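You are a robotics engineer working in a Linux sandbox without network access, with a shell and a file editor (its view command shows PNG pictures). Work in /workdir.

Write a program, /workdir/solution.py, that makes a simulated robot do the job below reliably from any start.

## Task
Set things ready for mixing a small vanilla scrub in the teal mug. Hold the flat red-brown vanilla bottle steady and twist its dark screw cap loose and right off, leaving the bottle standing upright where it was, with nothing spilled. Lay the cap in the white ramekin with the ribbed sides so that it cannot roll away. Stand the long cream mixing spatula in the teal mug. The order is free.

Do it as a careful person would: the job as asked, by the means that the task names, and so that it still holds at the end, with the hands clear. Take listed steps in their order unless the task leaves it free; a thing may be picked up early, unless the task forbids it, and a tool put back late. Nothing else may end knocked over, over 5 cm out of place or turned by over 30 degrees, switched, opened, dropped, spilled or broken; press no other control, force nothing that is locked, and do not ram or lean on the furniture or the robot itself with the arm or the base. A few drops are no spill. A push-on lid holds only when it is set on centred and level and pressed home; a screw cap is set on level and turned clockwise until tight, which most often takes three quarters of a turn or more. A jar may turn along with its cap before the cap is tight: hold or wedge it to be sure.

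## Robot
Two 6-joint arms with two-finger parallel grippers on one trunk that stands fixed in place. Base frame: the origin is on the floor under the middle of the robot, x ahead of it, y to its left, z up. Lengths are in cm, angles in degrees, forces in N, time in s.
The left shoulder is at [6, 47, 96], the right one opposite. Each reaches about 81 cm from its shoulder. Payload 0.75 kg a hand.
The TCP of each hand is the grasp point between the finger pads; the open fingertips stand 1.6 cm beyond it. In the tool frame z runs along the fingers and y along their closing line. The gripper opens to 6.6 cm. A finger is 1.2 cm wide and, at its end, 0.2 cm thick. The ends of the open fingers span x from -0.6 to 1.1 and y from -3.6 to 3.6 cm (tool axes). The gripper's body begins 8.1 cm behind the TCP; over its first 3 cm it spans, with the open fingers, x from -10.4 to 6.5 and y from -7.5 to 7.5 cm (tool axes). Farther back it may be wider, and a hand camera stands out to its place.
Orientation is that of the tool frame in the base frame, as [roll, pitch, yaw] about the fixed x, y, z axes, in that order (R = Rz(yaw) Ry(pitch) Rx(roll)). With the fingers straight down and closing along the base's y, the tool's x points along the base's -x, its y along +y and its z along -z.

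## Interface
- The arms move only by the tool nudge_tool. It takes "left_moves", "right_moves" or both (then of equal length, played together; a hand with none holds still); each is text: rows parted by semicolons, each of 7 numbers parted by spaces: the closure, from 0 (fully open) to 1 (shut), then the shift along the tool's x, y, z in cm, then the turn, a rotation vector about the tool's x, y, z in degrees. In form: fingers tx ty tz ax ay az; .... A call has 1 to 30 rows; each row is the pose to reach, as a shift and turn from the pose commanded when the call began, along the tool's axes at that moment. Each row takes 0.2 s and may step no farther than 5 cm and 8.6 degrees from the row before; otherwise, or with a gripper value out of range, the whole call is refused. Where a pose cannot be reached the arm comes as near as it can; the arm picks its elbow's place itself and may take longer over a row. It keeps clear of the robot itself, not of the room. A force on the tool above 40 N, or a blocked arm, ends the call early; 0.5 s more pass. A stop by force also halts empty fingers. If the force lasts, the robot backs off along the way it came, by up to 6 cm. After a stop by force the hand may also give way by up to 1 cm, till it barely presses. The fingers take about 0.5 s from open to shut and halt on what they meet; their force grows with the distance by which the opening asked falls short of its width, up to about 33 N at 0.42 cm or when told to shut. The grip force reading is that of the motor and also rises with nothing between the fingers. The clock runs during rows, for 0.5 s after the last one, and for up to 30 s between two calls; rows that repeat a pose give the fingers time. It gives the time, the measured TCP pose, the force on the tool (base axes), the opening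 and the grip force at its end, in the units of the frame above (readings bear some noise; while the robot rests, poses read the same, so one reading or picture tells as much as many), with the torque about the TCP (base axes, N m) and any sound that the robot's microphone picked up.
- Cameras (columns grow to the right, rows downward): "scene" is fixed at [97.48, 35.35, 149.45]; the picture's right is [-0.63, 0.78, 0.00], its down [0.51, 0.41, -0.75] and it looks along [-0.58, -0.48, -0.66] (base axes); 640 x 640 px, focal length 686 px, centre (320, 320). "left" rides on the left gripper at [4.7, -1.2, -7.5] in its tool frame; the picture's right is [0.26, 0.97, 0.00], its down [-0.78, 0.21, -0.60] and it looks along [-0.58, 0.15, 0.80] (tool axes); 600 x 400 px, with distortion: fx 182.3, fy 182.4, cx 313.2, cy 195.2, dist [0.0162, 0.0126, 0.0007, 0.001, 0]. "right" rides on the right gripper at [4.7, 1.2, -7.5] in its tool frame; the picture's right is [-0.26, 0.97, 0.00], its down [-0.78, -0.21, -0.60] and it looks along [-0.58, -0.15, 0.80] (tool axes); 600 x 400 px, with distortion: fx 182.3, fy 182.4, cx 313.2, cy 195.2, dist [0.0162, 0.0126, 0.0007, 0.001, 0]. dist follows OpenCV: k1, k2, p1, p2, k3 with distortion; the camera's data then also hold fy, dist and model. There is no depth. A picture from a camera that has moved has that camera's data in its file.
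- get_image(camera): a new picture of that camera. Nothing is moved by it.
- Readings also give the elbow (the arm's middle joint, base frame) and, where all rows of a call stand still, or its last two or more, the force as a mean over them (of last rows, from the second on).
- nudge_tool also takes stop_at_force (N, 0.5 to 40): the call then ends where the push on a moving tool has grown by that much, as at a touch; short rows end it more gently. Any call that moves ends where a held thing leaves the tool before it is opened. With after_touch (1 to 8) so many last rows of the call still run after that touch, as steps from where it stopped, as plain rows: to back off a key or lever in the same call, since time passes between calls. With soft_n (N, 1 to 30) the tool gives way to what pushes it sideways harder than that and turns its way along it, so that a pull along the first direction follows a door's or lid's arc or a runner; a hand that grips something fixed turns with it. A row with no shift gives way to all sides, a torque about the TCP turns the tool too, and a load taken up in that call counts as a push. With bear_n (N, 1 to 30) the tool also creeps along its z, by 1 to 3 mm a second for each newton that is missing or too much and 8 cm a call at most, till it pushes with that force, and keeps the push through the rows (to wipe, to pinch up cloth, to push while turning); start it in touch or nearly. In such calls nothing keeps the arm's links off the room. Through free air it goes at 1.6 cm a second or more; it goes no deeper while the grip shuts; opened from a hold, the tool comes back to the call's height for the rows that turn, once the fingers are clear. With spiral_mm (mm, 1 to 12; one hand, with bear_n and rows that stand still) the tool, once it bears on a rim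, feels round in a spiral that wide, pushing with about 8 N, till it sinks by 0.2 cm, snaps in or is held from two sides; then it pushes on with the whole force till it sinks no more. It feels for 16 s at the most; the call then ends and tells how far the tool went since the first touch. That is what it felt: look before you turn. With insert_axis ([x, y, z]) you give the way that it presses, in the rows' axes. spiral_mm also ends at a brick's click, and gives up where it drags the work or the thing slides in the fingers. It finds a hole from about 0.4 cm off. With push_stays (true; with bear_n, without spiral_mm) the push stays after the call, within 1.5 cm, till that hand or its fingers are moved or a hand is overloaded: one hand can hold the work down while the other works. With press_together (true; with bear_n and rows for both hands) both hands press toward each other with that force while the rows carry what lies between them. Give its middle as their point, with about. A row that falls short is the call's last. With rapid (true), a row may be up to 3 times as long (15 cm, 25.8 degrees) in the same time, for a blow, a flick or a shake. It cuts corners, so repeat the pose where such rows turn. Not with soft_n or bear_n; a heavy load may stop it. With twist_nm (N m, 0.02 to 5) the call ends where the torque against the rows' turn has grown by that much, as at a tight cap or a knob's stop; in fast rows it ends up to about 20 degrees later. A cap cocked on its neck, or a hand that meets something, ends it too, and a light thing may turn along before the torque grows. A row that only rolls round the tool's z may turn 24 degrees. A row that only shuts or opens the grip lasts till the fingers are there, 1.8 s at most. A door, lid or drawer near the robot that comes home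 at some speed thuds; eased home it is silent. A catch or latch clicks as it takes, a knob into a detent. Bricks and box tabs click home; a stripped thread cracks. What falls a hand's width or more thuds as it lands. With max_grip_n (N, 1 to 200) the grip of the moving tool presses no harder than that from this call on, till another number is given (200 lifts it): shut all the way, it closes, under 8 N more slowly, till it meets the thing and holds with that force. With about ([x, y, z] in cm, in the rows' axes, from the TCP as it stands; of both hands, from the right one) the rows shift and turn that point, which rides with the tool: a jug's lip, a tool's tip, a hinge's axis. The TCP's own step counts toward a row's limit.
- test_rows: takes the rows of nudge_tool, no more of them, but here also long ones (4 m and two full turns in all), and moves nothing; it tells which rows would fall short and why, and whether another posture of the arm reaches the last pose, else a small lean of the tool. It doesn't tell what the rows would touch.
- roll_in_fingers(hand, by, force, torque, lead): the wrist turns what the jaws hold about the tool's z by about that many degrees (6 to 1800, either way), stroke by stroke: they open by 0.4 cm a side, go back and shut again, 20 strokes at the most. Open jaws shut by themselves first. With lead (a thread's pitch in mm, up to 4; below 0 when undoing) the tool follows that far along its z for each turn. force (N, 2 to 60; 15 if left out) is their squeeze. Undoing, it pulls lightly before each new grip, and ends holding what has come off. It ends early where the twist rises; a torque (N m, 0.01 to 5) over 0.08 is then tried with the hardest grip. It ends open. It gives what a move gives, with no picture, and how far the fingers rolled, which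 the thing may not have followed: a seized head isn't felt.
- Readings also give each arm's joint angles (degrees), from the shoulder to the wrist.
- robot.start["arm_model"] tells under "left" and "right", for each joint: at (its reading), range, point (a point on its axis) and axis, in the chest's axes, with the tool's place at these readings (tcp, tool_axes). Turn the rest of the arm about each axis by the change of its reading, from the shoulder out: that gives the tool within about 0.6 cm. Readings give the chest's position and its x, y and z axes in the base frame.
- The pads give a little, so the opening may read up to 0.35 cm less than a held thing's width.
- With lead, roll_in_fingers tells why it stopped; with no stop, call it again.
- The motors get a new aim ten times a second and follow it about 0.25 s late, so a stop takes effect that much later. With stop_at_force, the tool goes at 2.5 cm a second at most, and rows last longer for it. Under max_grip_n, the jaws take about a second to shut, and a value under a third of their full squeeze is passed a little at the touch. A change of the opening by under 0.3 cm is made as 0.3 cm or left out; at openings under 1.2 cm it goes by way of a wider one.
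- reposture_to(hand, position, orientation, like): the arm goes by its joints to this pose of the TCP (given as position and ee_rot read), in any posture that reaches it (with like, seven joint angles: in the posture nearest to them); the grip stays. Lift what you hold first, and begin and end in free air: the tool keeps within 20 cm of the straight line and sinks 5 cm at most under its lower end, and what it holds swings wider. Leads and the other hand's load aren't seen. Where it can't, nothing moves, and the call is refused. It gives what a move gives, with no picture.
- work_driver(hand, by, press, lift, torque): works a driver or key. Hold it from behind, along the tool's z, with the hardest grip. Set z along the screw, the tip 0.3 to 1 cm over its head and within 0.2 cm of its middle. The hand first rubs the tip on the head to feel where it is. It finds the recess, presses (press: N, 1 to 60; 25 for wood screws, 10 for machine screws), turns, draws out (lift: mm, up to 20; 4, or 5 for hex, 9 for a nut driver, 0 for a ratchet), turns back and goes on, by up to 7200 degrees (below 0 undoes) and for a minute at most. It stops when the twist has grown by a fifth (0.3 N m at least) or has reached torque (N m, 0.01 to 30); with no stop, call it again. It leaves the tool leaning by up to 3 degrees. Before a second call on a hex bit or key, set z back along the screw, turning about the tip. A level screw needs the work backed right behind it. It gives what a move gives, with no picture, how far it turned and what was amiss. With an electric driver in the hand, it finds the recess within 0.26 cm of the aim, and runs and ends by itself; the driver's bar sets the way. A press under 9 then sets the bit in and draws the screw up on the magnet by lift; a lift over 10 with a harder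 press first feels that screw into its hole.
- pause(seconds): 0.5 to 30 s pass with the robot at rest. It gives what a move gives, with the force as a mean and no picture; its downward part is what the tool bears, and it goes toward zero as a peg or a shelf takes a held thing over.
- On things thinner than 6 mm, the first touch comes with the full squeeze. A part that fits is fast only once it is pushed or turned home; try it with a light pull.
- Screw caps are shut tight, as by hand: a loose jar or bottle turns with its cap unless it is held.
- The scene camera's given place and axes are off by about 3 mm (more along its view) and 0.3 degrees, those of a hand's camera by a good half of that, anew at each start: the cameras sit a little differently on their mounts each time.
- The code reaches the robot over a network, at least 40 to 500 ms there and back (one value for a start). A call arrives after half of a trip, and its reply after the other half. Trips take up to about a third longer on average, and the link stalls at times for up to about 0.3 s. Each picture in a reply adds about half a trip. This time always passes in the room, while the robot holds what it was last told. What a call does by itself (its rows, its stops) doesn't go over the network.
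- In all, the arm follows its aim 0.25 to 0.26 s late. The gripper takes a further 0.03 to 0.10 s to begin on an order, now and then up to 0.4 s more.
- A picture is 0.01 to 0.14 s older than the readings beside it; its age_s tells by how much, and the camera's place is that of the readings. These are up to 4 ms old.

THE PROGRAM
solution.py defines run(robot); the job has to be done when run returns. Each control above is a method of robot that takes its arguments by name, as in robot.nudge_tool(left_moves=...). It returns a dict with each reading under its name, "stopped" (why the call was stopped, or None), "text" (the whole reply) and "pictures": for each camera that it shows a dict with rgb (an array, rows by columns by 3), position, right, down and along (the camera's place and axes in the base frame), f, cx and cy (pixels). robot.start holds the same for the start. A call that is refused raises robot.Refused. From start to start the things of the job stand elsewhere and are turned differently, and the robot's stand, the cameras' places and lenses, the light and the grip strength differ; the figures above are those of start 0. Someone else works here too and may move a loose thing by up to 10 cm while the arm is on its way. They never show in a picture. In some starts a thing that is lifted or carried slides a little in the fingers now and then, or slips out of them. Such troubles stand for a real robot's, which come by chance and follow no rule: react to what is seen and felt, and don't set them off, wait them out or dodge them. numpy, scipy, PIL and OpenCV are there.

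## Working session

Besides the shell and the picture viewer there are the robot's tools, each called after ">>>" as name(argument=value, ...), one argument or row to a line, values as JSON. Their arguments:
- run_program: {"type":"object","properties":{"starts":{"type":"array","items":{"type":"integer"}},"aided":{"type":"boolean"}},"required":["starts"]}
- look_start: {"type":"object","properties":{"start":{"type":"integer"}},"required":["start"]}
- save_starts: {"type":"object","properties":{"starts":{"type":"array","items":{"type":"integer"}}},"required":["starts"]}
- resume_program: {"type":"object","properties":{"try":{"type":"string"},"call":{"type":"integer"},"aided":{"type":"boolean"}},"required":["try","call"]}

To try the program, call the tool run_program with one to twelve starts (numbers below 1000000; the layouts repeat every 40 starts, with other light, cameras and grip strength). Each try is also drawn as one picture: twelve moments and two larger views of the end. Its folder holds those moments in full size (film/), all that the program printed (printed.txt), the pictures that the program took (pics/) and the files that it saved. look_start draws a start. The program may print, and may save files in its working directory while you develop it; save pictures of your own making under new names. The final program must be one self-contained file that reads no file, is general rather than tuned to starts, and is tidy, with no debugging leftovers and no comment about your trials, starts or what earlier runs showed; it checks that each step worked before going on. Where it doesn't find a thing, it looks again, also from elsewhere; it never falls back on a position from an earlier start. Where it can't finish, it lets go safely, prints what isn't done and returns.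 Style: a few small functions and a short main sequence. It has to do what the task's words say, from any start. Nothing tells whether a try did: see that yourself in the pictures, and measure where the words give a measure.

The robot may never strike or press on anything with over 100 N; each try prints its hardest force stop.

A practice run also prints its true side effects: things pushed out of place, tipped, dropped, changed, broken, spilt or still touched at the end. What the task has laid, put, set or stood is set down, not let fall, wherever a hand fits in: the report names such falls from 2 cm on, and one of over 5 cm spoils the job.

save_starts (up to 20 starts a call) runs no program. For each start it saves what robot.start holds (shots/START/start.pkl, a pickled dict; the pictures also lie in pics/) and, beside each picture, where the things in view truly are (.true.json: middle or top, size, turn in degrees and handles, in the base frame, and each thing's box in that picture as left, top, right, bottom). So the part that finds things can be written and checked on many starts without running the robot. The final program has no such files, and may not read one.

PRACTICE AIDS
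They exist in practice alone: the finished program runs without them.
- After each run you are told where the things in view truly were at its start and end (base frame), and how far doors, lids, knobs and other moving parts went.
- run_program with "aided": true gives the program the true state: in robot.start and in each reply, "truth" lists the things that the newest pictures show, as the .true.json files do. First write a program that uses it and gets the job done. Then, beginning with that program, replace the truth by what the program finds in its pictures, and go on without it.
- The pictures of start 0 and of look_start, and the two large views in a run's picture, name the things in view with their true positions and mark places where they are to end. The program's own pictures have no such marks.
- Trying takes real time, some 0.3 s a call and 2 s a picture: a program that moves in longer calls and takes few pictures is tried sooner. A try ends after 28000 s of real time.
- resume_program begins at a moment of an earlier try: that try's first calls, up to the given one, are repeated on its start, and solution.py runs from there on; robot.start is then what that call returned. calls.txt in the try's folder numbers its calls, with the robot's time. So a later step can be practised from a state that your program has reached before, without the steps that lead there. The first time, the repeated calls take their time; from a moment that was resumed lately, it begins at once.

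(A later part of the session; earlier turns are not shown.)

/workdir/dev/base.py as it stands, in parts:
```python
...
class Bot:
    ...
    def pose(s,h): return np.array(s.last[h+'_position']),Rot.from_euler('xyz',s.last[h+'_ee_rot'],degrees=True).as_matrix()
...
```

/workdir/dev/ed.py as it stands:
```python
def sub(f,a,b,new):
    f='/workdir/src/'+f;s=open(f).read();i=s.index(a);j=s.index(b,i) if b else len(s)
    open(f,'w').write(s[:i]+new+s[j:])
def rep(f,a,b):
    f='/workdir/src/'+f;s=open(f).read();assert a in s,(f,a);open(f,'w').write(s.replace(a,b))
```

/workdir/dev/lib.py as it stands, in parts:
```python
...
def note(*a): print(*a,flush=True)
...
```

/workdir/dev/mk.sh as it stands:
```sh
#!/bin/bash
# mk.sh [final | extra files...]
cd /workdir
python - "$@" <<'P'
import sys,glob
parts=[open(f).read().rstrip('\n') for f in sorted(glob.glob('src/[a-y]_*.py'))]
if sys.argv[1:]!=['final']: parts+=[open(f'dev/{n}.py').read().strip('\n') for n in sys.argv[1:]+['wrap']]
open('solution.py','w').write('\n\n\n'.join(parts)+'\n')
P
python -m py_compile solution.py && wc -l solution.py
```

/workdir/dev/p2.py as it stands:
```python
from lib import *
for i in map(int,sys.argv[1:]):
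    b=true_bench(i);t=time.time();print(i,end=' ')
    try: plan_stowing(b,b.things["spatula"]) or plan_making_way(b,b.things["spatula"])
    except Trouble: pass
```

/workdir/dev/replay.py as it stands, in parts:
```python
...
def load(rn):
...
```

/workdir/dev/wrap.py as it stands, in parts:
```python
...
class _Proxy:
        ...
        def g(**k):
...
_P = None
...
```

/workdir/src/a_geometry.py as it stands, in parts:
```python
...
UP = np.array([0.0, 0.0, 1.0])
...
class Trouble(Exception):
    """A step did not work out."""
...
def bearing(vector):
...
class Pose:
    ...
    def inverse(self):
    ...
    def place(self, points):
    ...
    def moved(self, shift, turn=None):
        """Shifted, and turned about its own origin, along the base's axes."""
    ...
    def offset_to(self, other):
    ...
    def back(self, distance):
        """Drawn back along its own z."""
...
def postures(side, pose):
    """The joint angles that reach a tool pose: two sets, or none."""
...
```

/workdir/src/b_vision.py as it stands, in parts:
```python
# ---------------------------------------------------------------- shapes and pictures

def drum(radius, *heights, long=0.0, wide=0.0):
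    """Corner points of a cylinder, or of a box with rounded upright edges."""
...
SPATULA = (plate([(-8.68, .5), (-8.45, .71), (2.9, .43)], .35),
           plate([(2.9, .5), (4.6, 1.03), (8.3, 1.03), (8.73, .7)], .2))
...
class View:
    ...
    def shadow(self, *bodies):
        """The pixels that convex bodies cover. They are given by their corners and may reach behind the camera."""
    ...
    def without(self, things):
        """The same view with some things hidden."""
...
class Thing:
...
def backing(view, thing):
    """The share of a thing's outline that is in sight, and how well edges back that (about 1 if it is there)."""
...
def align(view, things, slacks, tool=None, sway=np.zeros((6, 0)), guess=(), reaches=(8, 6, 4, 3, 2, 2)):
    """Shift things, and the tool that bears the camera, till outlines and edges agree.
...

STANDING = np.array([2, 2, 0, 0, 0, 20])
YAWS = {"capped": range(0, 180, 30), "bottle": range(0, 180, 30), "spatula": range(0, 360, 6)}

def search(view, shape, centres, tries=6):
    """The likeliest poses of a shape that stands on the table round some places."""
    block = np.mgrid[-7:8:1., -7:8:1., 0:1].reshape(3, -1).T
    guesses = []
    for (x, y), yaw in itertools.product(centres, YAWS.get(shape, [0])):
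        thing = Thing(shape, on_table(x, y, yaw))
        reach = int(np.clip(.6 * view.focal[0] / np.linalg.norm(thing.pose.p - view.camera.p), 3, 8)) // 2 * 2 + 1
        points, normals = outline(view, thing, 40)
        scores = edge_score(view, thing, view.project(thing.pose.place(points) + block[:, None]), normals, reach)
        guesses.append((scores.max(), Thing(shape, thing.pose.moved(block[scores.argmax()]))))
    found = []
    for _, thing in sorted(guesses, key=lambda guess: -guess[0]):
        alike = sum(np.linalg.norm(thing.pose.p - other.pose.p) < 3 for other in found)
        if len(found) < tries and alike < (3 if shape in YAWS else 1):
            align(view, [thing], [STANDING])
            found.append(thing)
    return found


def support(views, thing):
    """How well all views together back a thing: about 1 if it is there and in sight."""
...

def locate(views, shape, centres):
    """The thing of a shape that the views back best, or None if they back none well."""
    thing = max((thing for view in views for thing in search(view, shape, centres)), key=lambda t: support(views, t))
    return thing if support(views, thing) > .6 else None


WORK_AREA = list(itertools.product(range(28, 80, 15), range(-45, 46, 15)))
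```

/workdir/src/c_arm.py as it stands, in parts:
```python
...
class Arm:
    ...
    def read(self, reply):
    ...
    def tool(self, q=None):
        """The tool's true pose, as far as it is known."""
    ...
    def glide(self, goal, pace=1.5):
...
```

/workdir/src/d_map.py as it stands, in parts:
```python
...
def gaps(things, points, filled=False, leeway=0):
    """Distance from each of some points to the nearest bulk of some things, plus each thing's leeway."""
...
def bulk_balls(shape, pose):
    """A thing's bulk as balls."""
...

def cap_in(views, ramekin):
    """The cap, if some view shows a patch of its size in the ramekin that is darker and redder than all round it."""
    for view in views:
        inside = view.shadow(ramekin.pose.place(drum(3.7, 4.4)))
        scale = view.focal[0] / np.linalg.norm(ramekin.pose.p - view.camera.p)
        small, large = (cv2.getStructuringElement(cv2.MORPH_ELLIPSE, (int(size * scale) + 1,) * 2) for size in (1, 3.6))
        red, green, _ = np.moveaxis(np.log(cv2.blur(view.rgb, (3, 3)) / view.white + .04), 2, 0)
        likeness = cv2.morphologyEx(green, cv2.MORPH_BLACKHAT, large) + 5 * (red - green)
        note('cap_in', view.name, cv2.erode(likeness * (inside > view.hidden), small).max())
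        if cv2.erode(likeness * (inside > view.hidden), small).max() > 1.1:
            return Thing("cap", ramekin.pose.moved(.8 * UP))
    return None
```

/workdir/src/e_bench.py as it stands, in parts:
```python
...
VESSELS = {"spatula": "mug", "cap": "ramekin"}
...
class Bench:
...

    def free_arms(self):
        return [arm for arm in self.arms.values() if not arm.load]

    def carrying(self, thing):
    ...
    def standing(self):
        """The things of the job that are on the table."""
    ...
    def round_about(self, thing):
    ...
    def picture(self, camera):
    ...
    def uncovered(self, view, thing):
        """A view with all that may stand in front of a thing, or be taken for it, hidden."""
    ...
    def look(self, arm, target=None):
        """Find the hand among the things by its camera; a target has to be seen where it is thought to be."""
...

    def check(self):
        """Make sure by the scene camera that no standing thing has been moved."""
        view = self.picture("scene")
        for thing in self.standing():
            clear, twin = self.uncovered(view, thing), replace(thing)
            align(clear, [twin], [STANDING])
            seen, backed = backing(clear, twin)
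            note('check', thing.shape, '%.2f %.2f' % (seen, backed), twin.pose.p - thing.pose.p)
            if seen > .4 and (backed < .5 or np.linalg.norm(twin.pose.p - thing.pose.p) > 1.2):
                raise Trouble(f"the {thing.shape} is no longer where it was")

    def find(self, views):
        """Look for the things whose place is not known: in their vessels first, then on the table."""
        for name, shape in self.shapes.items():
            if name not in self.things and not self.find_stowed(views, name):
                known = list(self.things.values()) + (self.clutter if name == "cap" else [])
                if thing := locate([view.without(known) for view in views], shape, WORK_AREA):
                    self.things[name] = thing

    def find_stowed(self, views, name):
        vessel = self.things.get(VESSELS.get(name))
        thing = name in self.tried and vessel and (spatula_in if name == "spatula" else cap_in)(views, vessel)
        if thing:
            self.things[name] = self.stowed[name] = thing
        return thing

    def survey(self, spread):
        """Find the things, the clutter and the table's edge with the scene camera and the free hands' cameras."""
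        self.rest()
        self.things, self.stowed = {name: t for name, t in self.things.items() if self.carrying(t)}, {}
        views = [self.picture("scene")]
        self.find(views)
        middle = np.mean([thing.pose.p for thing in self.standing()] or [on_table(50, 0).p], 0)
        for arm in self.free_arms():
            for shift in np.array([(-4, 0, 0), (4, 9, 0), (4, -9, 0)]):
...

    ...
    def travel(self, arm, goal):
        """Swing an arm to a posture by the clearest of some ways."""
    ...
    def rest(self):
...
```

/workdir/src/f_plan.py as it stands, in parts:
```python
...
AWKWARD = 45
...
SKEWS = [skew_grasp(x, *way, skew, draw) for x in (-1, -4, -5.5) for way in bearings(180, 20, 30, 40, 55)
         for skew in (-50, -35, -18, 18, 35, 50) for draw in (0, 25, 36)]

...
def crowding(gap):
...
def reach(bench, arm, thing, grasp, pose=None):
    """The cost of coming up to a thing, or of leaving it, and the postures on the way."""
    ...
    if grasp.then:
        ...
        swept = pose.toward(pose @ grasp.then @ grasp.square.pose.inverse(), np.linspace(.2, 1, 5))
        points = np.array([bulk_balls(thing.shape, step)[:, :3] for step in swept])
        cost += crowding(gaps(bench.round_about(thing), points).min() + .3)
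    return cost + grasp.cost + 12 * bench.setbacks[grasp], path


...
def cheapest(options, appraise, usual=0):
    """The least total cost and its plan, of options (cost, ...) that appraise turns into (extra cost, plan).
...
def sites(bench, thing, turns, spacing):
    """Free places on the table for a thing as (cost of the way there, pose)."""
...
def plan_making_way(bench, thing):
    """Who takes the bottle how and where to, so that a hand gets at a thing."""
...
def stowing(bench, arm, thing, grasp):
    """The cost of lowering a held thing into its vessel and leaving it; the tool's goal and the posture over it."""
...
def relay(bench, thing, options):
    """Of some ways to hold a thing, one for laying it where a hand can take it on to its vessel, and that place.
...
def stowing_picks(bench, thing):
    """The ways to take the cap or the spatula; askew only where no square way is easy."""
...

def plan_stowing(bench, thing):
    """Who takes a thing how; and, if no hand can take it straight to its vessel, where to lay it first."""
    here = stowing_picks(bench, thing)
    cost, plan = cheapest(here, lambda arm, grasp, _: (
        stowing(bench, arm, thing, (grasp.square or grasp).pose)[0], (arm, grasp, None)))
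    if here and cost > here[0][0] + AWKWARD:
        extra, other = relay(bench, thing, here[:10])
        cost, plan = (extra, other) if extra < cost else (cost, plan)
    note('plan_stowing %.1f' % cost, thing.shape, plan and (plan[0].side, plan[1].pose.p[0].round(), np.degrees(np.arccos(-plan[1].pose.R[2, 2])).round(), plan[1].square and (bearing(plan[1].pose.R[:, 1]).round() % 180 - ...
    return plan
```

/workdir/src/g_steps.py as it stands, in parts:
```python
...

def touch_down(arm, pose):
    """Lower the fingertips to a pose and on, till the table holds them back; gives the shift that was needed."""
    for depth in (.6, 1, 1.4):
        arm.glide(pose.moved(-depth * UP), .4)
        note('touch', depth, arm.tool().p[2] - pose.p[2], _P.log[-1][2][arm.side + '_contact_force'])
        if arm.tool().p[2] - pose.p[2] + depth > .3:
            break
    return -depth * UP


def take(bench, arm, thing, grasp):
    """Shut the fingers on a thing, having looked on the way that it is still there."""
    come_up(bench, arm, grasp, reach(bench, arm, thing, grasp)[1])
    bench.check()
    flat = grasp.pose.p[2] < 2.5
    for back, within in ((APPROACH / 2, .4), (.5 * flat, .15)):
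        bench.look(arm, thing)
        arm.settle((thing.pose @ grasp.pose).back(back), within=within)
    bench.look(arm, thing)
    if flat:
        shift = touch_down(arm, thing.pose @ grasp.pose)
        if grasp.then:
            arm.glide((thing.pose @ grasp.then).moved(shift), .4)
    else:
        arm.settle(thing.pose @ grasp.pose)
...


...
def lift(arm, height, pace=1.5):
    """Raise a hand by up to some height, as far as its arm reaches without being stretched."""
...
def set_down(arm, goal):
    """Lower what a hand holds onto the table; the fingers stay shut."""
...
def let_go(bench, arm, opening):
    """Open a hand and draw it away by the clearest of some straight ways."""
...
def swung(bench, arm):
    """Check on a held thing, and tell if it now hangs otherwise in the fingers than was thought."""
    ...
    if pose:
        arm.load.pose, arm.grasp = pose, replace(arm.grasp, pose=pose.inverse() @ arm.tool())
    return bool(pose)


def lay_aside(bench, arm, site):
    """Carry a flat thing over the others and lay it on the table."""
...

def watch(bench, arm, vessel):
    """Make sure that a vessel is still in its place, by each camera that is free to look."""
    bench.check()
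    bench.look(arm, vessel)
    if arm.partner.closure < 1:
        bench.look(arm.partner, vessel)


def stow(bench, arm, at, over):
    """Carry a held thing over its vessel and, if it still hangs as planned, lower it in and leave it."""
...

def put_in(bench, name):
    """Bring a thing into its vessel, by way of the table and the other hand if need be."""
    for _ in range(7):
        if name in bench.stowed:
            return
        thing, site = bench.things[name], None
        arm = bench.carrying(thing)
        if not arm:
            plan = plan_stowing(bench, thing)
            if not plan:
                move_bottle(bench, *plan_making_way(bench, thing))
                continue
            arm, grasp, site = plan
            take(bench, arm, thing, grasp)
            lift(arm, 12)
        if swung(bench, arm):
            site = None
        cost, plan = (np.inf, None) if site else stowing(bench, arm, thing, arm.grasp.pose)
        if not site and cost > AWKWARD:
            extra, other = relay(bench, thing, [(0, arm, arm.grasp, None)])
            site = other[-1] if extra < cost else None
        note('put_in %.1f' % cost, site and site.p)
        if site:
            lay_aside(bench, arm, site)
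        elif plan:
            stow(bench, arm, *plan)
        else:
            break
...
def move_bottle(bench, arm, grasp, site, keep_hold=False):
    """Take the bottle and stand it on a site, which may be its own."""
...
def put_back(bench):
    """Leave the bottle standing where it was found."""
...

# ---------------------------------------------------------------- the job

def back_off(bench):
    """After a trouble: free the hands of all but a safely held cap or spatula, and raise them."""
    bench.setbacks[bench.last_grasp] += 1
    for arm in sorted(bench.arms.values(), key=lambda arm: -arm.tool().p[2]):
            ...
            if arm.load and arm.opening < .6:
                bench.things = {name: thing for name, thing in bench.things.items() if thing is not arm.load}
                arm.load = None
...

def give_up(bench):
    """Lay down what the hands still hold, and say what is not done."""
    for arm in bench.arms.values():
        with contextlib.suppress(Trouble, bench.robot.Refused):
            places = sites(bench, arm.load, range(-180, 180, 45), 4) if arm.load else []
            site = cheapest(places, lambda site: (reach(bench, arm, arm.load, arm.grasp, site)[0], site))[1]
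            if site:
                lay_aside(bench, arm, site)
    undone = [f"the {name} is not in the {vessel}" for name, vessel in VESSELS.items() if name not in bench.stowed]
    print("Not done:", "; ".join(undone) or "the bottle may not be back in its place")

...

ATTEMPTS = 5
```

```bash
cd /workdir/dev; cat > e.py <<'E'
from ed import *
sub('d_map.py','def cap_in(',None,'''def cap_in(views, ramekin):
    """The cap, if some view shows a patch of its size in the ramekin that is redder than the rest."""
    for view in views:
        inside = view.shadow(ramekin.pose.place(drum(3.7, 4.4))) > view.hidden
        size = int(view.focal[0] / np.linalg.norm(ramekin.pose.p - view.camera.p)) + 1
        red, green, _ = np.moveaxis(np.log(cv2.GaussianBlur(view.rgb, (0, 0), 1.5) / view.white + .01), 2, 0)
        if inside.sum() > 8 * size ** 2:
            redder = (red - green - np.median((red - green)[inside])) * inside
            patches = cv2.erode(redder, cv2.getStructuringElement(cv2.MORPH_ELLIPSE, (size, size)))
            note('cap_in', view.name, patches.max())
            if patches.max() > .04:
                return Thing("cap", ramekin.pose.moved(.8 * UP))
    return None
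''')
sub('b_vision.py','def locate(','WORK_AREA','''def locate(views, shape, others):
    """The thing of a shape that the views back best, clear of some others; None if they back none well."""
    views = [view.without(others) for view in views]
    found = [thing for view in views for thing in search(view, shape, WORK_AREA)
             if not others or gaps(others, bulk_balls(shape, thing.pose)[:, :3], True).min() > 0]
    thing = max(found, key=lambda thing: support(views, thing), default=None)
    return thing if thing and support(views, thing) > .6 else None
''')
s=open('/workdir/src/b_vision.py').read()
i=s.rindex('WORK_AREA = ');w=s[i:];s=s[:i].rstrip('\n')+'\n'
s=s.replace('STANDING = np',w+'STANDING = np')
s=s.replace('def search(view, shape, centres, tries=6):\n    """The likeliest poses of a shape that stands on the table round some places."""','def search(view, shape, tries=6):\n    """The likeliest poses of a shape that stands on the table."""').replace('itertools.product(centres, YAWS','itertools.product(WORK_AREA, YAWS').replace('search(view, shape, WORK_AREA)','search(view, shape)')
open('/workdir/src/b_vision.py','w').write(s)
rep('e_bench.py','''                if thing := locate([view.without(known) for view in views], shape, WORK_AREA):''','''                if thing := locate(views, shape, known):''')
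rep('e_bench.py','''(spatula_in if name == "spatula" else cap_in)(views, vessel)''','''(spatula_in if name == "spatula" else cap_in)(
            [self.uncovered(view, vessel) for view in views], vessel)''')
rep('e_bench.py','''        self.find(views)
        if lost''','''        doubtful = [t for t in self.standing() if support([self.uncovered(view, t) for view in views], t) < .8]
        note('doubtful', [t.shape for t in doubtful])
        self.forget(*doubtful)
        self.find(views)
        if lost''')
rep('e_bench.py','''    def free_arms(self):''','''    def forget(self, *things):
        self.things = {name: thing for name, thing in self.things.items() if thing not in things}

    def free_arms(self):''')
rep('e_bench.py','''        self.things, self.stowed = {name: t for name, t in self.things.items() if self.carrying(t)}, {}
''','''        self.forget(*self.standing(), *self.stowed.values())
        self.stowed = {}
''')
rep('g_steps.py','''bench.things = {name: thing for name, thing in bench.things.items() if thing is not arm.load}''','''bench.forget(arm.load)''')
sub('e_bench.py','    def check(self):','    def find(self','''    def check(self):
        """Make sure by the scene camera that no standing thing has been moved; gives those that it sees."""
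        view, in_sight = self.picture("scene"), []
        for thing in self.standing():
            clear, twin = self.uncovered(view, thing), replace(thing)
            align(clear, [twin], [STANDING])
            seen, backed = backing(clear, twin)
            note('check', thing.shape, '%.2f %.2f' % (seen, backed), twin.pose.p - thing.pose.p)
            if seen > .4:
                if backed < .5 or np.linalg.norm(twin.pose.p - thing.pose.p) > 1.2:
                    raise Trouble(f"the {thing.shape} is no longer where it was")
                in_sight.append(thing)
        return in_sight

''')
sub('g_steps.py','def watch(','def stow(','''def watch(bench, arm, vessel):
    """Make sure that a vessel is still in its place: by the hands' cameras, if the scene camera cannot tell."""
    target = None if vessel in bench.check() else vessel
    if target and arm.partner.closure < 1:
        bench.look(arm.partner, target)
    bench.look(arm, target)


''')
sub('g_steps.py','def touch_down(','def take(','''def touch_down(arm, pose):
    """Lower the fingertips to a pose and on, till the table holds them back."""
    with contextlib.suppress(Stopped):
        for depth in (.6, 1, 1.4):
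            arm.glide(pose.moved(-depth * UP), .4)
            note('touch', depth, arm.tool().p[2] - pose.p[2], _P.log[-1][2][arm.side + '_contact_force'])
            if arm.tool().p[2] - pose.p[2] + depth > .3:
                return


def draw_along(arm, goal):
    """Slide the fingertips over the table to a pose; a stop by force takes the push off them."""
    for _ in range(2):
        with contextlib.suppress(Stopped):
            arm.glide(goal.moved((arm.tool().p - goal.p) * UP), .4)
            return touch_down(arm, arm.tool().moved(.25 * UP))
    raise Trouble(f"the {arm.side} hand sticks on the table")


''')
rep('g_steps.py','''        shift = touch_down(arm, thing.pose @ grasp.pose)
        if grasp.then:
            arm.glide((thing.pose @ grasp.then).moved(shift), .4)
''','''        touch_down(arm, thing.pose @ grasp.pose)
        if grasp.then:
            draw_along(arm, thing.pose @ grasp.then)
''')
rep('g_steps.py','''        arm.load.pose, arm.grasp = pose, replace(arm.grasp, pose=pose.inverse() @ arm.tool())
''','''        arm.load.pose = pose
        arm.grasp = replace(arm.grasp, pose=pose.inverse() @ arm.tool(), square=arm.grasp.square or arm.grasp)
''')
sub('g_steps.py','def lay_aside(','def watch(','''def lay_aside(bench, arm, site=None):
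    """Lay a flat thing on a site, or on any free one, with its drooping end first."""
    thing, level = arm.load, arm.grasp.square or arm.grasp
    places = [(0, site)] if site else sites(bench, thing, range(-180, 180, 30), 4)

    def appraise(place):
        cost, path = reach(bench, arm, thing, level, place)
        hangs, lies = (bulk_balls(thing.shape, place @ level.pose @ g.pose.inverse())[:, :3] for g in (arm.grasp, level))
        above = (place @ level.pose).moved((lies - hangs)[hangs[:, 2].argmin()] + 3 * UP)
        found = arm.postures(above, path[-1]) if cost < np.inf else []
        return (cost, (place, found[0])) if found else (np.inf, None)

    plan = cheapest(places, appraise)[1]
    if not plan:
        raise Trouble(f"no place to lay the {thing.shape} down")
    bench.travel(arm, plan[1])
    arm.grasp = level
    set_down(arm, plan[0])
    let_go(bench, arm, level.opening)
    bench.rest()


''')
sub('g_steps.py','def put_in(','# -------','''def put_in(bench, name):
    """Bring a thing into its vessel, by way of the table and the other hand if need be."""
    for _ in range(7):
        if name in bench.stowed:
            return
        thing = bench.things[name]
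        arm = bench.carrying(thing)
        if not arm:
            plan = plan_stowing(bench, thing)
            if not plan:
                move_bottle(bench, *plan_making_way(bench, thing))
                continue
            arm, grasp = plan
            take(bench, arm, thing, grasp)
            lift(arm, 12)
        swung(bench, arm)
        cost, plan = stowing(bench, arm, thing, arm.grasp.pose)
        extra, detour = relay(bench, thing, [(0, arm, arm.grasp, None)]) if cost > AWKWARD else (np.inf, None)
        note('put_in %.1f %.1f' % (cost, extra), detour and detour[-1].p)
        if plan and cost <= extra:
            stow(bench, arm, *plan)
        else:
            lay_aside(bench, arm, detour and detour[-1])
    raise Trouble(f"no way to bring the {name} to the {VESSELS[name]}")


''')
sub('g_steps.py','def give_up(','    undone','''def give_up(bench):
    """Lay down what the hands still hold, put the bottle back, and say what is not done."""
    for arm in bench.arms.values():
        with contextlib.suppress(Trouble, bench.robot.Refused):
            if arm.load:
                lay_aside(bench, arm)
    with contextlib.suppress(Trouble, bench.robot.Refused):
        if "bottle" in bench.things:
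            put_back(bench)
''')
sub('f_plan.py','def plan_stowing(',None,'''def plan_stowing(bench, thing):
    """Who takes a thing how, to carry it to its vessel or to where a hand can take it on."""
    here = stowing_picks(bench, thing)
    cost, plan = cheapest(here, lambda arm, grasp, _: (
        stowing(bench, arm, thing, (grasp.square or grasp).pose)[0], (arm, grasp, None)))
    if here and cost > here[0][0] + AWKWARD:
        extra, other = relay(bench, thing, here[:10])
        cost, plan = (extra, other) if extra < cost else (cost, plan)
    note('plan_stowing %.1f' % cost, thing.shape, plan and (plan[0].side, plan[1].pose.p[0].round(), np.degrees(np.arccos(-plan[1].pose.R[2, 2])).round(), plan[1].square and (bearing(plan[1].pose.R[:, 1]).round() % 180 - 90, np.linalg.norm(plan[1].then.p - plan[1].pose.p).round()), plan[2] and thing.pose.offset_to(plan[2])[[0, 1, 5]].round()))
    return plan and plan[:2]
''')
rep('f_plan.py','''        points = np.array([bulk_balls(thing.shape, step)[:, :3] for step in swept])
        cost += crowding(gaps(bench.round_about(thing), points).min() + .3)
''','''        cost += crowding(gaps(bench.round_about(thing), [step.place(SPATULA_RIM) for step in swept]).min())
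''')
rep('f_plan.py','for draw in (0, 25, 36)]','for draw in (0, 15, 25, 36)]\nSPATULA_RIM = np.linspace(*np.concatenate(SPATULA)[[[0, 2], [-4, -2]]], 18).reshape(-1, 3)')
E
python e.py; python - <<'E'
from lib import *
print(np.concatenate(SPATULA)); print(SPATULA_RIM[[0,1,-2,-1]])
E
grep -n "def true_bench" -A18 lib.py
```

```text
[[-8.68 -0.5   0.  ]
 [-8.68 -0.5   0.35]
 [-8.68  0.5   0.  ]
 [-8.68  0.5   0.35]
 [-8.45 -0.71  0.  ]
 [-8.45 -0.71  0.35]
 [-8.45  0.71  0.  ]
 [-8.45  0.71  0.35]
 [ 2.9  -0.43  0.  ]
 [ 2.9  -0.43  0.35]
 [ 2.9   0.43  0.  ]
 [ 2.9   0.43  0.35]
 [ 2.9  -0.5   0.  ]
 [ 2.9  -0.5   0.2 ]
 [ 2.9   0.5   0.  ]
 [ 2.9   0.5   0.2 ]
 [ 4.6  -1.03  0.  ]
 [ 4.6  -1.03  0.2 ]
 [ 4.6   1.03  0.  ]
 [ 4.6   1.03  0.2 ]
 [ 8.3  -1.03  0.  ]
 [ 8.3  -1.03  0.2 ]
 [ 8.3   1.03  0.  ]
 [ 8.3   1.03  0.2 ]
 [ 8.73 -0.7   0.  ]
 [ 8.73 -0.7   0.2 ]
 [ 8.73  0.7   0.  ]
 [ 8.73  0.7   0.2 ]]
[[-8.68 -0.5   0.  ]
 [-8.68  0.5   0.  ]
 [ 8.73 -0.7   0.  ]
 [ 8.73  0.7   0.  ]]
41:def true_bench(i):
42-    b=Bench(R0(start(i)));b.things=true_things(truth(i));b.clutter,b.depth=true_clutter(i);m=b.things['mug'].pose
43-    b.handle=Thing('handle',Pose(m.p+5.7*m.R[:,0],m.R))
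44-    for a in b.arms.values(): a.q=REST.copy()
45-    return b
```

```bash
cd /workdir/dev; python - <<'E'
from ed import *
rep('f_plan.py','SPATULA_RIM = np.linspace(*np.concatenate(SPATULA)[[[0, 2], [-4, -2]]], 18).reshape(-1, 3)','SPATULA_RIM = np.array([(x, side * (.85 + x / 50), 0) for x in np.linspace(-8.6, 8.6, 18) for side in (-1, 1)])')
E
python p2.py $(seq 0 2 39) > /tmp/a.txt 2>&1 & python p2.py $(seq 1 2 39) > /tmp/b.txt 2>&1; wait; cat /tmp/a.txt /tmp/b.txt | sed 's/np.float64//g; s/array//g; s/plan_stowing//; s/spatula//; s/[()]//g' | tr -s ' ' | sort -n | awk '$2>25 || $2=="inf" || NF<3 || /making/'
```

```text
0 88.2 'left', -4.0, 0.0, None, [ 7., -12., -118.]
plan_making_way 63.25051465283645 [-4.5 -3.3 0. 0. 0. 0. ]
3 59.5 'left', -5.0, 20.0, None, [-6., -0., 30.]
4 47.8 'left', -3.0, 40.0, None, [ -5., -2., -30.]
6 29.1 'left', -4.0, 0.0, None, None
7 77.2 'left', -3.0, 20.0, None, [ -8., 3., -120.]
10 33.1 'right', -5.0, 20.0, None, None
13 30.2 'left', -3.0, 20.0, None, None
14 51.7 'left', -0.0, 30.0, None, [ -3., -1., -30.]
15 49.8 'left', -4.0, 0.0, None, [-11., -16., 0.]
17 56.0 'left', -3.0, 40.0, 18.0, 0.0, [ 1., -2., 30.]
22 62.5 'left', 3.0, 20.0, None, [ -2., -7., -30.]
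23 61.0 'left', -3.0, 20.0, None, [ -8., 4., -150.]
24 34.9 'left', -5.0, 20.0, None, None
25 96.2 'left', -2.0, 40.0, None, [-20., 8., -90.]
26 52.6 'left', -5.0, 20.0, None, [ 2., -13., 0.]
28 117.2 'left', -5.0, 40.0, -50.0, 5.0, None
29 235.4 'left', -2.0, 30.0, 35.0, 0.0, [ -4., -7., -30.]
31 69.4 'left', -2.0, 30.0, None, [ -5., -7., -118.]
32 196.9 'left', -4.0, 20.0, -50.0, 5.0, [-15., -17., -90.]
33 68.8 'left', 1.0, 20.0, None, [-0., 1., 30.]
34 36.0 'right', -8.0, 40.0, None, None
38 45.7 'left', -6.0, 0.0, None, None
39 inf None
```

```bash
cd /workdir/dev; python - <<'E'
from ed import *
rep('g_steps.py','\n\n\nATTEMPTS = 5','')
rep('g_steps.py','# ---------------------------------------------------------------- the job\n','# ---------------------------------------------------------------- the job\n\nATTEMPTS = 6\n\n')
E
cd ..; bash dev/mk.sh; python -m pyflakes solution.py 2>&1 | head
```

```text
1696 solution.py
python3.13: No module named pyflakes
```

>>> run_program(
  starts=[43,79,69,72,65,52],
  aided=true,
)

```text
start 43: the program ran to its end; ended at 547 s after 255 calls; force stops 0; side effects: mug tipped; mug was pushed out of place; picture: runs/023_start43/film.png
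truly, at the start (base frame, cm): vanilla extract bottle middle [44.1, 9.8, 81.1], turned -178.0 degrees; vanilla cap middle [44.1, 9.8, 85.8], turned -178.0 degrees; table ramekin top [31.5, 15.6, 76.8], turned 128.0 degrees; mixing spatula middle [58.3, 17.2, 76.2], turned 131.0 degrees; mug middle [61.8, -6.6, 80.7], turned -2.0 degrees; lid middle [48.8, 31.1, 83.4], turned -25.0 degrees; eucalyptus oil bottle middle [48.8, 31.1, 80.0], turned -25.0 degrees; ramekin middle [31.5, 15.6, 78.3], turned 128.0 degrees; gift jar lid middle [57.6, 38.5, 81.1], turned -5.0 degrees; gift jar lid middle [60.5, 25.1, 81.1], turned -45.0 degrees; small gift jar middle [57.6, 38.5, 78.8], turned -5.0 degrees; small gift jar middle [60.5, 25.1, 78.8], turned -45.0 degrees; lid middle [71.8, 20.2, 83.4], turned -60.0 degrees; dial middle [67.2, 49.5, 80.8], turned to 0.0 degrees (shut 0.0, open 355.0); tea tree oil bottle middle [71.8, 20.2, 80.0], turned -60.0 degrees; white sugar tub lid middle [76.4, 37.5, 83.2], turned -51.0 degrees
truly, at the end (base frame, cm): vanilla extract bottle middle [44.1, 9.8, 81.1], turned -180.0 degrees; vanilla cap middle [44.1, 9.8, 85.8], turned -180.0 degrees; table ramekin top [31.5, 15.6, 76.8], turned 128.0 degrees; mixing spatula middle [49.7, 7.3, 76.8], turned -5.0 degrees; mug middle [59.3, 5.0, 79.1], turned 42.0 degrees; lid middle [48.8, 31.1, 83.4], turned -25.0 degrees; eucalyptus oil bottle middle [48.8, 31.1, 80.0], turned -25.0 degrees; ramekin middle [31.5, 15.6, 78.3], turned 128.0 degrees; gift jar lid middle [57.6, 38.5, 81.1], turned -5.0 degrees; gift jar lid middle [60.5, 25.1, 81.1], turned -45.0 degrees; small gift jar middle [57.6, 38.5, 78.8], turned -5.0 degrees; small gift jar middle [60.5, 25.1, 78.8], turned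 -45.0 degrees
truly, parts that move: dial turns from 0 (shut) to 355 (open) degrees: 0 at the start, 0 to 0 on the way, 0 at the end
Trouble: the spatula is no longer where it was
Trouble: the mug is no longer where it was
Trouble: cannot find the mug or the spatula
Trouble: cannot find the mug or the spatula
Trouble: cannot find the mug or the spatula
Trouble: cannot find the mug or the spatula
Not done: the spatula is not in the mug; the cap is not in the ramekin

start 79: the program ran to its end; ended at 469 s after 237 calls; force stops 0; side effects: none; picture: runs/023_start79/film.png
truly, at the start (base frame, cm): vanilla extract bottle middle [51.5, 11.3, 81.1], turned -76.0 degrees; vanilla cap middle [51.5, 11.3, 85.8], turned -76.0 degrees; table ramekin top [32.8, 13.6, 76.8], turned 50.0 degrees; mixing spatula middle [63.3, 18.6, 76.2], turned 43.0 degrees; mug middle [53.6, -9.0, 80.7], turned 78.0 degrees; lid middle [48.8, 31.1, 83.4], turned -25.0 degrees; ramekin middle [32.8, 13.6, 78.3], turned 50.0 degrees; eucalyptus oil bottle middle [48.8, 31.1, 80.0], turned -25.0 degrees; gift jar lid middle [60.4, 25.1, 81.1], turned -45.0 degrees; gift jar lid middle [57.6, 38.6, 81.1], turned -5.0 degrees; small gift jar middle [60.4, 25.1, 78.8], turned -45.0 degrees; small gift jar middle [57.6, 38.6, 78.8], turned -5.0 degrees; lid middle [71.8, 20.2, 83.4], turned -60.0 degrees; tea tree oil bottle middle [71.8, 20.2, 80.0], turned -60.0 degrees
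truly, at the end (base frame, cm): vanilla extract bottle middle [51.3, 11.5, 81.1], turned -74.0 degrees; vanilla cap middle [32.6, 13.2, 77.5], turned -106.0 degrees; table ramekin top [32.2, 13.6, 76.8], turned 51.0 degrees; mixing spatula middle [51.1, -10.2, 83.9], turned -20.0 degrees; mug middle [53.6, -9.0, 80.7], turned 78.0 degrees; lid middle [48.8, 31.1, 83.4], turned -25.0 degrees; eucalyptus oil bottle middle [48.8, 31.1, 80.0], turned -25.0 degrees; ramekin middle [32.2, 13.6, 78.3], turned 51.0 degrees; gift jar lid middle [57.6, 38.6, 81.1], turned -5.0 degrees; gift jar lid middle [60.4, 25.1, 81.1], turned -45.0 degrees; small gift jar middle [57.6, 38.6, 78.8], turned -5.0 degrees; small gift jar middle [60.4, 25.1, 78.8], turned -45.0 degrees
Trouble: no way to bring the spatula to its place
Done.

start 69: the program ran to its end; ended at 508 s after 275 calls; force stops 0; side effects: none; picture: runs/023_start69/film.png
truly, at the start (base frame, cm): vanilla extract bottle middle [48.4, -6.4, 81.1], turned 131.0 degrees; vanilla cap middle [48.4, -6.4, 85.8], turned 131.0 degrees; table ramekin top [40.2, -0.6, 76.8], turned 93.0 degrees; mixing spatula middle [60.1, 3.8, 76.2], turned -71.0 degrees; mug middle [75.1, -21.0, 80.7], turned -74.0 degrees; ramekin middle [40.2, -0.6, 78.3], turned 93.0 degrees; lid middle [55.9, 17.0, 83.4], turned -25.0 degrees; eucalyptus oil bottle middle [55.9, 17.0, 80.0], turned -25.0 degrees
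truly, at the end (base frame, cm): vanilla extract bottle middle [48.4, -6.5, 81.1], turned 130.0 degrees; vanilla cap middle [41.7, -1.1, 77.5], turned 78.0 degrees; table ramekin top [40.5, -0.9, 76.8], turned 93.0 degrees; mixing spatula middle [72.6, -19.1, 83.9], turned -5.0 degrees; mug middle [75.1, -21.0, 80.7], turned -74.0 degrees; lid middle [55.9, 17.0, 83.4], turned -25.0 degrees; eucalyptus oil bottle middle [55.9, 17.0, 80.0], turned -25.0 degrees; gift jar lid middle [64.7, 24.4, 81.1], turned -5.0 degrees; ramekin middle [40.5, -0.9, 78.3], turned 93.0 degrees; small gift jar middle [64.7, 24.4, 78.8], turned -5.0 degrees
truly, parts that move: dial turns from 0 (shut) to 355 (open) degrees: 0 at the start, 0 to 0 on the way, 0 at the end
Trouble: the spatula is no longer where it was
Done.

start 72: the program ran to its end; ended at 439 s after 281 calls; force stops 0; side effects: none; picture: runs/023_start72/film.png
truly, at the start (base frame, cm): vanilla extract bottle middle [48.9, -2.9, 81.1], turned 23.0 degrees; vanilla cap middle [48.9, -2.9, 85.8], turned 23.0 degrees; table ramekin top [41.2, 7.4, 76.8], turned 121.0 degrees; mixing spatula middle [59.2, 9.7, 76.2], turned 45.0 degrees; mug middle [66.8, -22.9, 80.7], turned 170.0 degrees; ramekin middle [41.2, 7.4, 78.3], turned 121.0 degrees; lid middle [55.9, 17.0, 83.4], turned -25.0 degrees; eucalyptus oil bottle middle [55.9, 17.0, 80.0], turned -25.0 degrees; gift jar lid middle [64.7, 24.4, 81.1], turned -5.0 degrees; gift jar lid middle [67.5, 11.0, 81.1], turned -45.0 degrees; small gift jar middle [64.7, 24.4, 78.8], turned -5.0 degrees; small gift jar middle [67.5, 11.0, 78.8], turned -45.0 degrees
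truly, at the end (base frame, cm): vanilla extract bottle middle [48.8, -3.1, 81.1], turned 22.0 degrees; vanilla cap middle [40.9, 7.2, 77.5], turned -58.0 degrees; table ramekin top [41.2, 7.4, 76.8], turned 121.0 degrees; mixing spatula middle [69.6, -21.5, 83.9], turned -126.0 degrees; mug middle [66.8, -22.9, 80.7], turned 170.0 degrees; lid middle [55.9, 17.0, 83.4], turned -25.0 degrees; ramekin middle [41.2, 7.4, 78.3], turned 121.0 degrees; eucalyptus oil bottle middle [55.9, 17.0, 80.0], turned -25.0 degrees; gift jar lid middle [64.7, 24.4, 81.1], turned -5.0 degrees; small gift jar middle [64.7, 24.4, 78.8], turned -5.0 degrees
truly, parts that move: dial turns from 0 (shut) to 355 (open) degrees: 0 at the start, 0 to 0 on the way, 0 at the end
Trouble: no way to turn the cap
Done.

start 65: the program ran to its end; ended at 355 s after 208 calls; force stops 0; side effects: none; picture: runs/023_start65/film.png
truly, at the start (base frame, cm): vanilla extract bottle middle [48.4, 3.9, 81.1], turned -89.0 degrees; vanilla cap middle [48.4, 3.9, 85.8], turned -89.0 degrees; table ramekin top [38.2, -1.1, 76.8], turned -143.0 degrees; mixing spatula middle [59.7, 5.5, 76.2], turned 120.0 degrees; mug middle [52.4, -16.8, 80.7], turned -2.0 degrees; lid middle [48.8, 24.1, 83.4], turned -25.0 degrees; ramekin middle [38.2, -1.1, 78.3], turned -143.0 degrees; eucalyptus oil bottle middle [48.8, 24.1, 80.0], turned -25.0 degrees; gift jar lid middle [60.5, 18.1, 81.1], turned -45.0 degrees; small gift jar middle [60.5, 18.1, 78.8], turned -45.0 degrees; gift jar lid middle [57.6, 31.5, 81.1], turned -5.0 degrees; small gift jar middle [57.6, 31.5, 78.8], turned -5.0 degrees; lid middle [71.8, 13.1, 83.4], turned -60.0 degrees
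truly, at the end (base frame, cm): vanilla extract bottle middle [48.5, 3.9, 81.1], turned -88.0 degrees; vanilla cap middle [38.2, -1.7, 77.5], turned 24.0 degrees; table ramekin top [38.1, -1.2, 76.8], turned -142.0 degrees; mixing spatula middle [52.5, -16.4, 83.9], turned -172.0 degrees; mug middle [52.4, -16.8, 80.7], turned -2.0 degrees; lid middle [48.8, 24.1, 83.4], turned -25.0 degrees; eucalyptus oil bottle middle [48.8, 24.1, 80.0], turned -25.0 degrees; gift jar lid middle [57.6, 31.5, 81.1], turned -5.0 degrees; small gift jar middle [57.6, 31.5, 78.8], turned -5.0 degrees; gift jar lid middle [60.5, 18.1, 81.1], turned -45.0 degrees; small gift jar middle [60.5, 18.1, 78.8], turned -45.0 degrees; ramekin middle [38.1, -1.2, 78.3], turned -142.0 degrees
truly, parts that move: dial turns from 0 (shut) to 355 (open) degrees: 0 at the start, 0 to 0 on the way, 0 at the end
Done.

start 52: the program ran to its end; ended at 482 s after 275 calls; force stops 0; side effects: none; picture: runs/023_start52/film.png
truly, at the start (base frame, cm): vanilla extract bottle middle [61.3, -2.9, 81.1], turned -153.0 degrees; vanilla cap middle [61.3, -2.9, 85.8], turned -153.0 degrees; table ramekin top [45.5, -8.1, 76.8], turned -66.0 degrees; mixing spatula middle [50.2, 5.7, 76.2], turned -9.0 degrees; mug middle [73.1, -16.9, 80.7], turned 80.0 degrees; ramekin middle [45.5, -8.1, 78.3], turned -66.0 degrees; lid middle [55.9, 17.0, 83.4], turned -25.0 degrees; eucalyptus oil bottle middle [55.9, 17.0, 80.0], turned -25.0 degrees; gift jar lid middle [64.7, 24.4, 81.1], turned -5.0 degrees; gift jar lid middle [67.5, 11.0, 81.1], turned -45.0 degrees; small gift jar middle [64.7, 24.4, 78.8], turned -5.0 degrees; small gift jar middle [67.5, 11.0, 78.8],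 turned -45.0 degrees
truly, at the end (base frame, cm): vanilla extract bottle middle [61.4, -2.7, 81.1], turned -153.0 degrees; vanilla cap middle [46.3, -9.9, 77.5], turned -53.0 degrees; table ramekin top [45.2, -7.5, 76.8], turned -67.0 degrees; mixing spatula middle [72.0, -20.6, 83.9], turned 60.0 degrees; mug middle [73.1, -16.9, 80.7], turned 80.0 degrees; lid middle [55.9, 17.0, 83.4], turned -25.0 degrees; eucalyptus oil bottle middle [55.9, 17.0, 80.0], turned -25.0 degrees; ramekin middle [45.2, -7.5, 78.3], turned -67.0 degrees; gift jar lid middle [64.7, 24.4, 81.1], turned -5.0 degrees; small gift jar middle [64.7, 24.4, 78.8], turned -5.0 degrees
truly, parts that move: dial turns from 0 (shut) to 355 (open) degrees: 0 at the start, 0 to 0 on the way, 0 at the end
Trouble: the spatula is no longer where it was
Done.
```

```bash
cd /workdir/dev; python kn.py 023_start43 | head -30; python kn.py 023_start79 | grep -v took | head -12;  python kn.py 023_start72 | grep -v took
```

```text
== 023_start43
[29] plan_stowing 46.3 spatula 'left', -5.0, 20.0, None, [-7., 0., 30.]
[41] took spatula 1.26 [0.29 -0.15 -0.58 -0.44 -0.76 0.09] ext [44.1, 9.8, 81.1] -178.0 cap [44.1, 9.8, 85.8] -178.0 pat [58.3, 17.2, 76.3] 132.0
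[45] put_in inf 37.6 [52. 17. 76.]
[51] set [0.21 -0.06 -0.14 -0.32 -0.5 -0.09] 1.24 ext [44.1, 9.8, 81.1] -178.0 cap [44.1, 9.8, 85.8] -178.0 pat [51.9, 17.1, 76.5] 162.0
[55] plan_stowing 12.0 spatula 'left', -4.0, 0.0, None, None
[64] missing? left spatula 41 0.12
[64] TROUBLE the spatula is no longer where it was
[95] plan_stowing 12.1 spatula 'left', -5.0, 20.0, None, None
[111] took spatula 1.13 [0.18 0.03 -0.55 -0.07 -0.45 -0.01] ext [44.1, 9.8, 81.1] -178.0 cap [44.1, 9.8, 85.8] -178.0 pat [45.2, 23.4, 76.3] 162.0
[130] stow [-0.04 0.08 -0.3 0.27 0.14 -0.07] ext [44.1, 9.8, 81.1] -178.0 pat [58.9, -6.4, 86.1] -24.0
[137] plan_uncapping 35.3 'right', 4.6, 60.0, [0., 0., 0.], True
[141] check mug 0.79 0.04 [0.3 -0.38 0. ]
[141] TROUBLE the mug is no longer where it was
[172] doubtful []
[172] TROUBLE cannot find the mug or the spatula
[199] doubtful []
[199] TROUBLE cannot find the mug or the spatula
[226] doubtful []
[226] TROUBLE cannot find the mug or the spatula
[253] doubtful []
[253] TROUBLE cannot find the mug or the spatula
[255] cpu 162
== 023_start79
[29] plan_stowing inf spatula None
[46] set [-0.02 -0.19 -0.1 -0.43 -0.01 -0.08] 2.45 ext [47.1, 7.6, 81.1] -77.0 cap [47.1, 7.6, 85.8] -77.0 pat [63.3, 18.6, 76.2] 43.0
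[51] plan_stowing inf spatula None
[51] plan_making_way inf None
[51] TROUBLE no way to bring the spatula to its place
[78] plan_stowing 80.6 spatula 'left', -6.0, 20.0, -18.0, 3.0, None
[110] stow [0.04 0.1 -0.08 -0.01 0.25 0.23] ext [47.1, 7.5, 81.1] -77.0 cap [47.1, 7.5, 85.8] -77.0 pat [52.3, -10.3, 85.9] -18.0
[118] plan_uncapping 72.8 'right', 4.6, 68.0, [0., 0., 0.], True
[199] stow [0.09 -0.12 0.22 -0.32 -0.24 -0.11] ext [47.3, 7.6, 81.1] -76.0 cap [32.8, 13.1, 79.0] -105.0 pat [51.1, -10.2, 83.9] -20.0
[232] set [0.26 -0.03 0.16 -0.28 -0.31 0.1 ] 2.48 ext [51.3, 11.5, 81.1] -74.0 cap [32.6, 13.2, 77.5] -106.0 pat [51.1, -10.2, 83.9] -20.0
[237] cpu 47
== 023_start72
[29] plan_stowing 186.0 spatula 'left', -5.0, 30.0, -50.0, 5.0, [-15., -20., -90.]
[46] put_in inf 88.1 [44. -7. 76.28]
[51] set [-0.07 -0.07 -0.18 -0.51 0.11 0.04] 1.15 ext [48.9, -2.9, 81.1] 23.0 cap [48.9, -2.9, 85.8] 23.0 pat [44.0, -6.8, 76.6] -40.0
[56] plan_stowing 10.1 spatula 'right', -5.0, 0.0, None, None
[87] stow [0.07 -0.09 -0.18 -0.28 -0.04 0.23] ext [48.9, -2.9, 81.1] 23.0 cap [48.9, -2.9, 85.8] 23.0 pat [69.5, -21.5, 85.4] -119.0
[94] plan_uncapping 96.7 'right', 2.5, 60.0, [-8., -0., 30.], True
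[117] set [0.7 0.8 1.77 2.34 -1.6 0.19] 2.47 ext [42.1, -2.7, 81.1] 52.0 cap [42.1, -2.7, 85.8] 52.0 pat [69.6, -21.5, 83.9] -126.0
[118] TROUBLE no way to turn the cap
[150] plan_uncapping 42.2 'right', 2.5, 75.0, [0., 0., 0.], True
[247] stow [0.05 0.01 0.07 -0.12 -0.32 -0.07] ext [43.1, -1.5, 81.1] 54.0 cap [41.4, 7.6, 78.5] -57.0 pat [69.6, -21.5, 83.9] -126.0
[276] set [-0.07 -0.03 -0.11 0.04 0.11 -0.18] 2.47 ext [48.8, -3.2, 81.1] 22.0 cap [40.9, 7.2, 77.5] -58.0 pat [69.6, -21.5, 83.9] -126.0
[281] cpu 49
```

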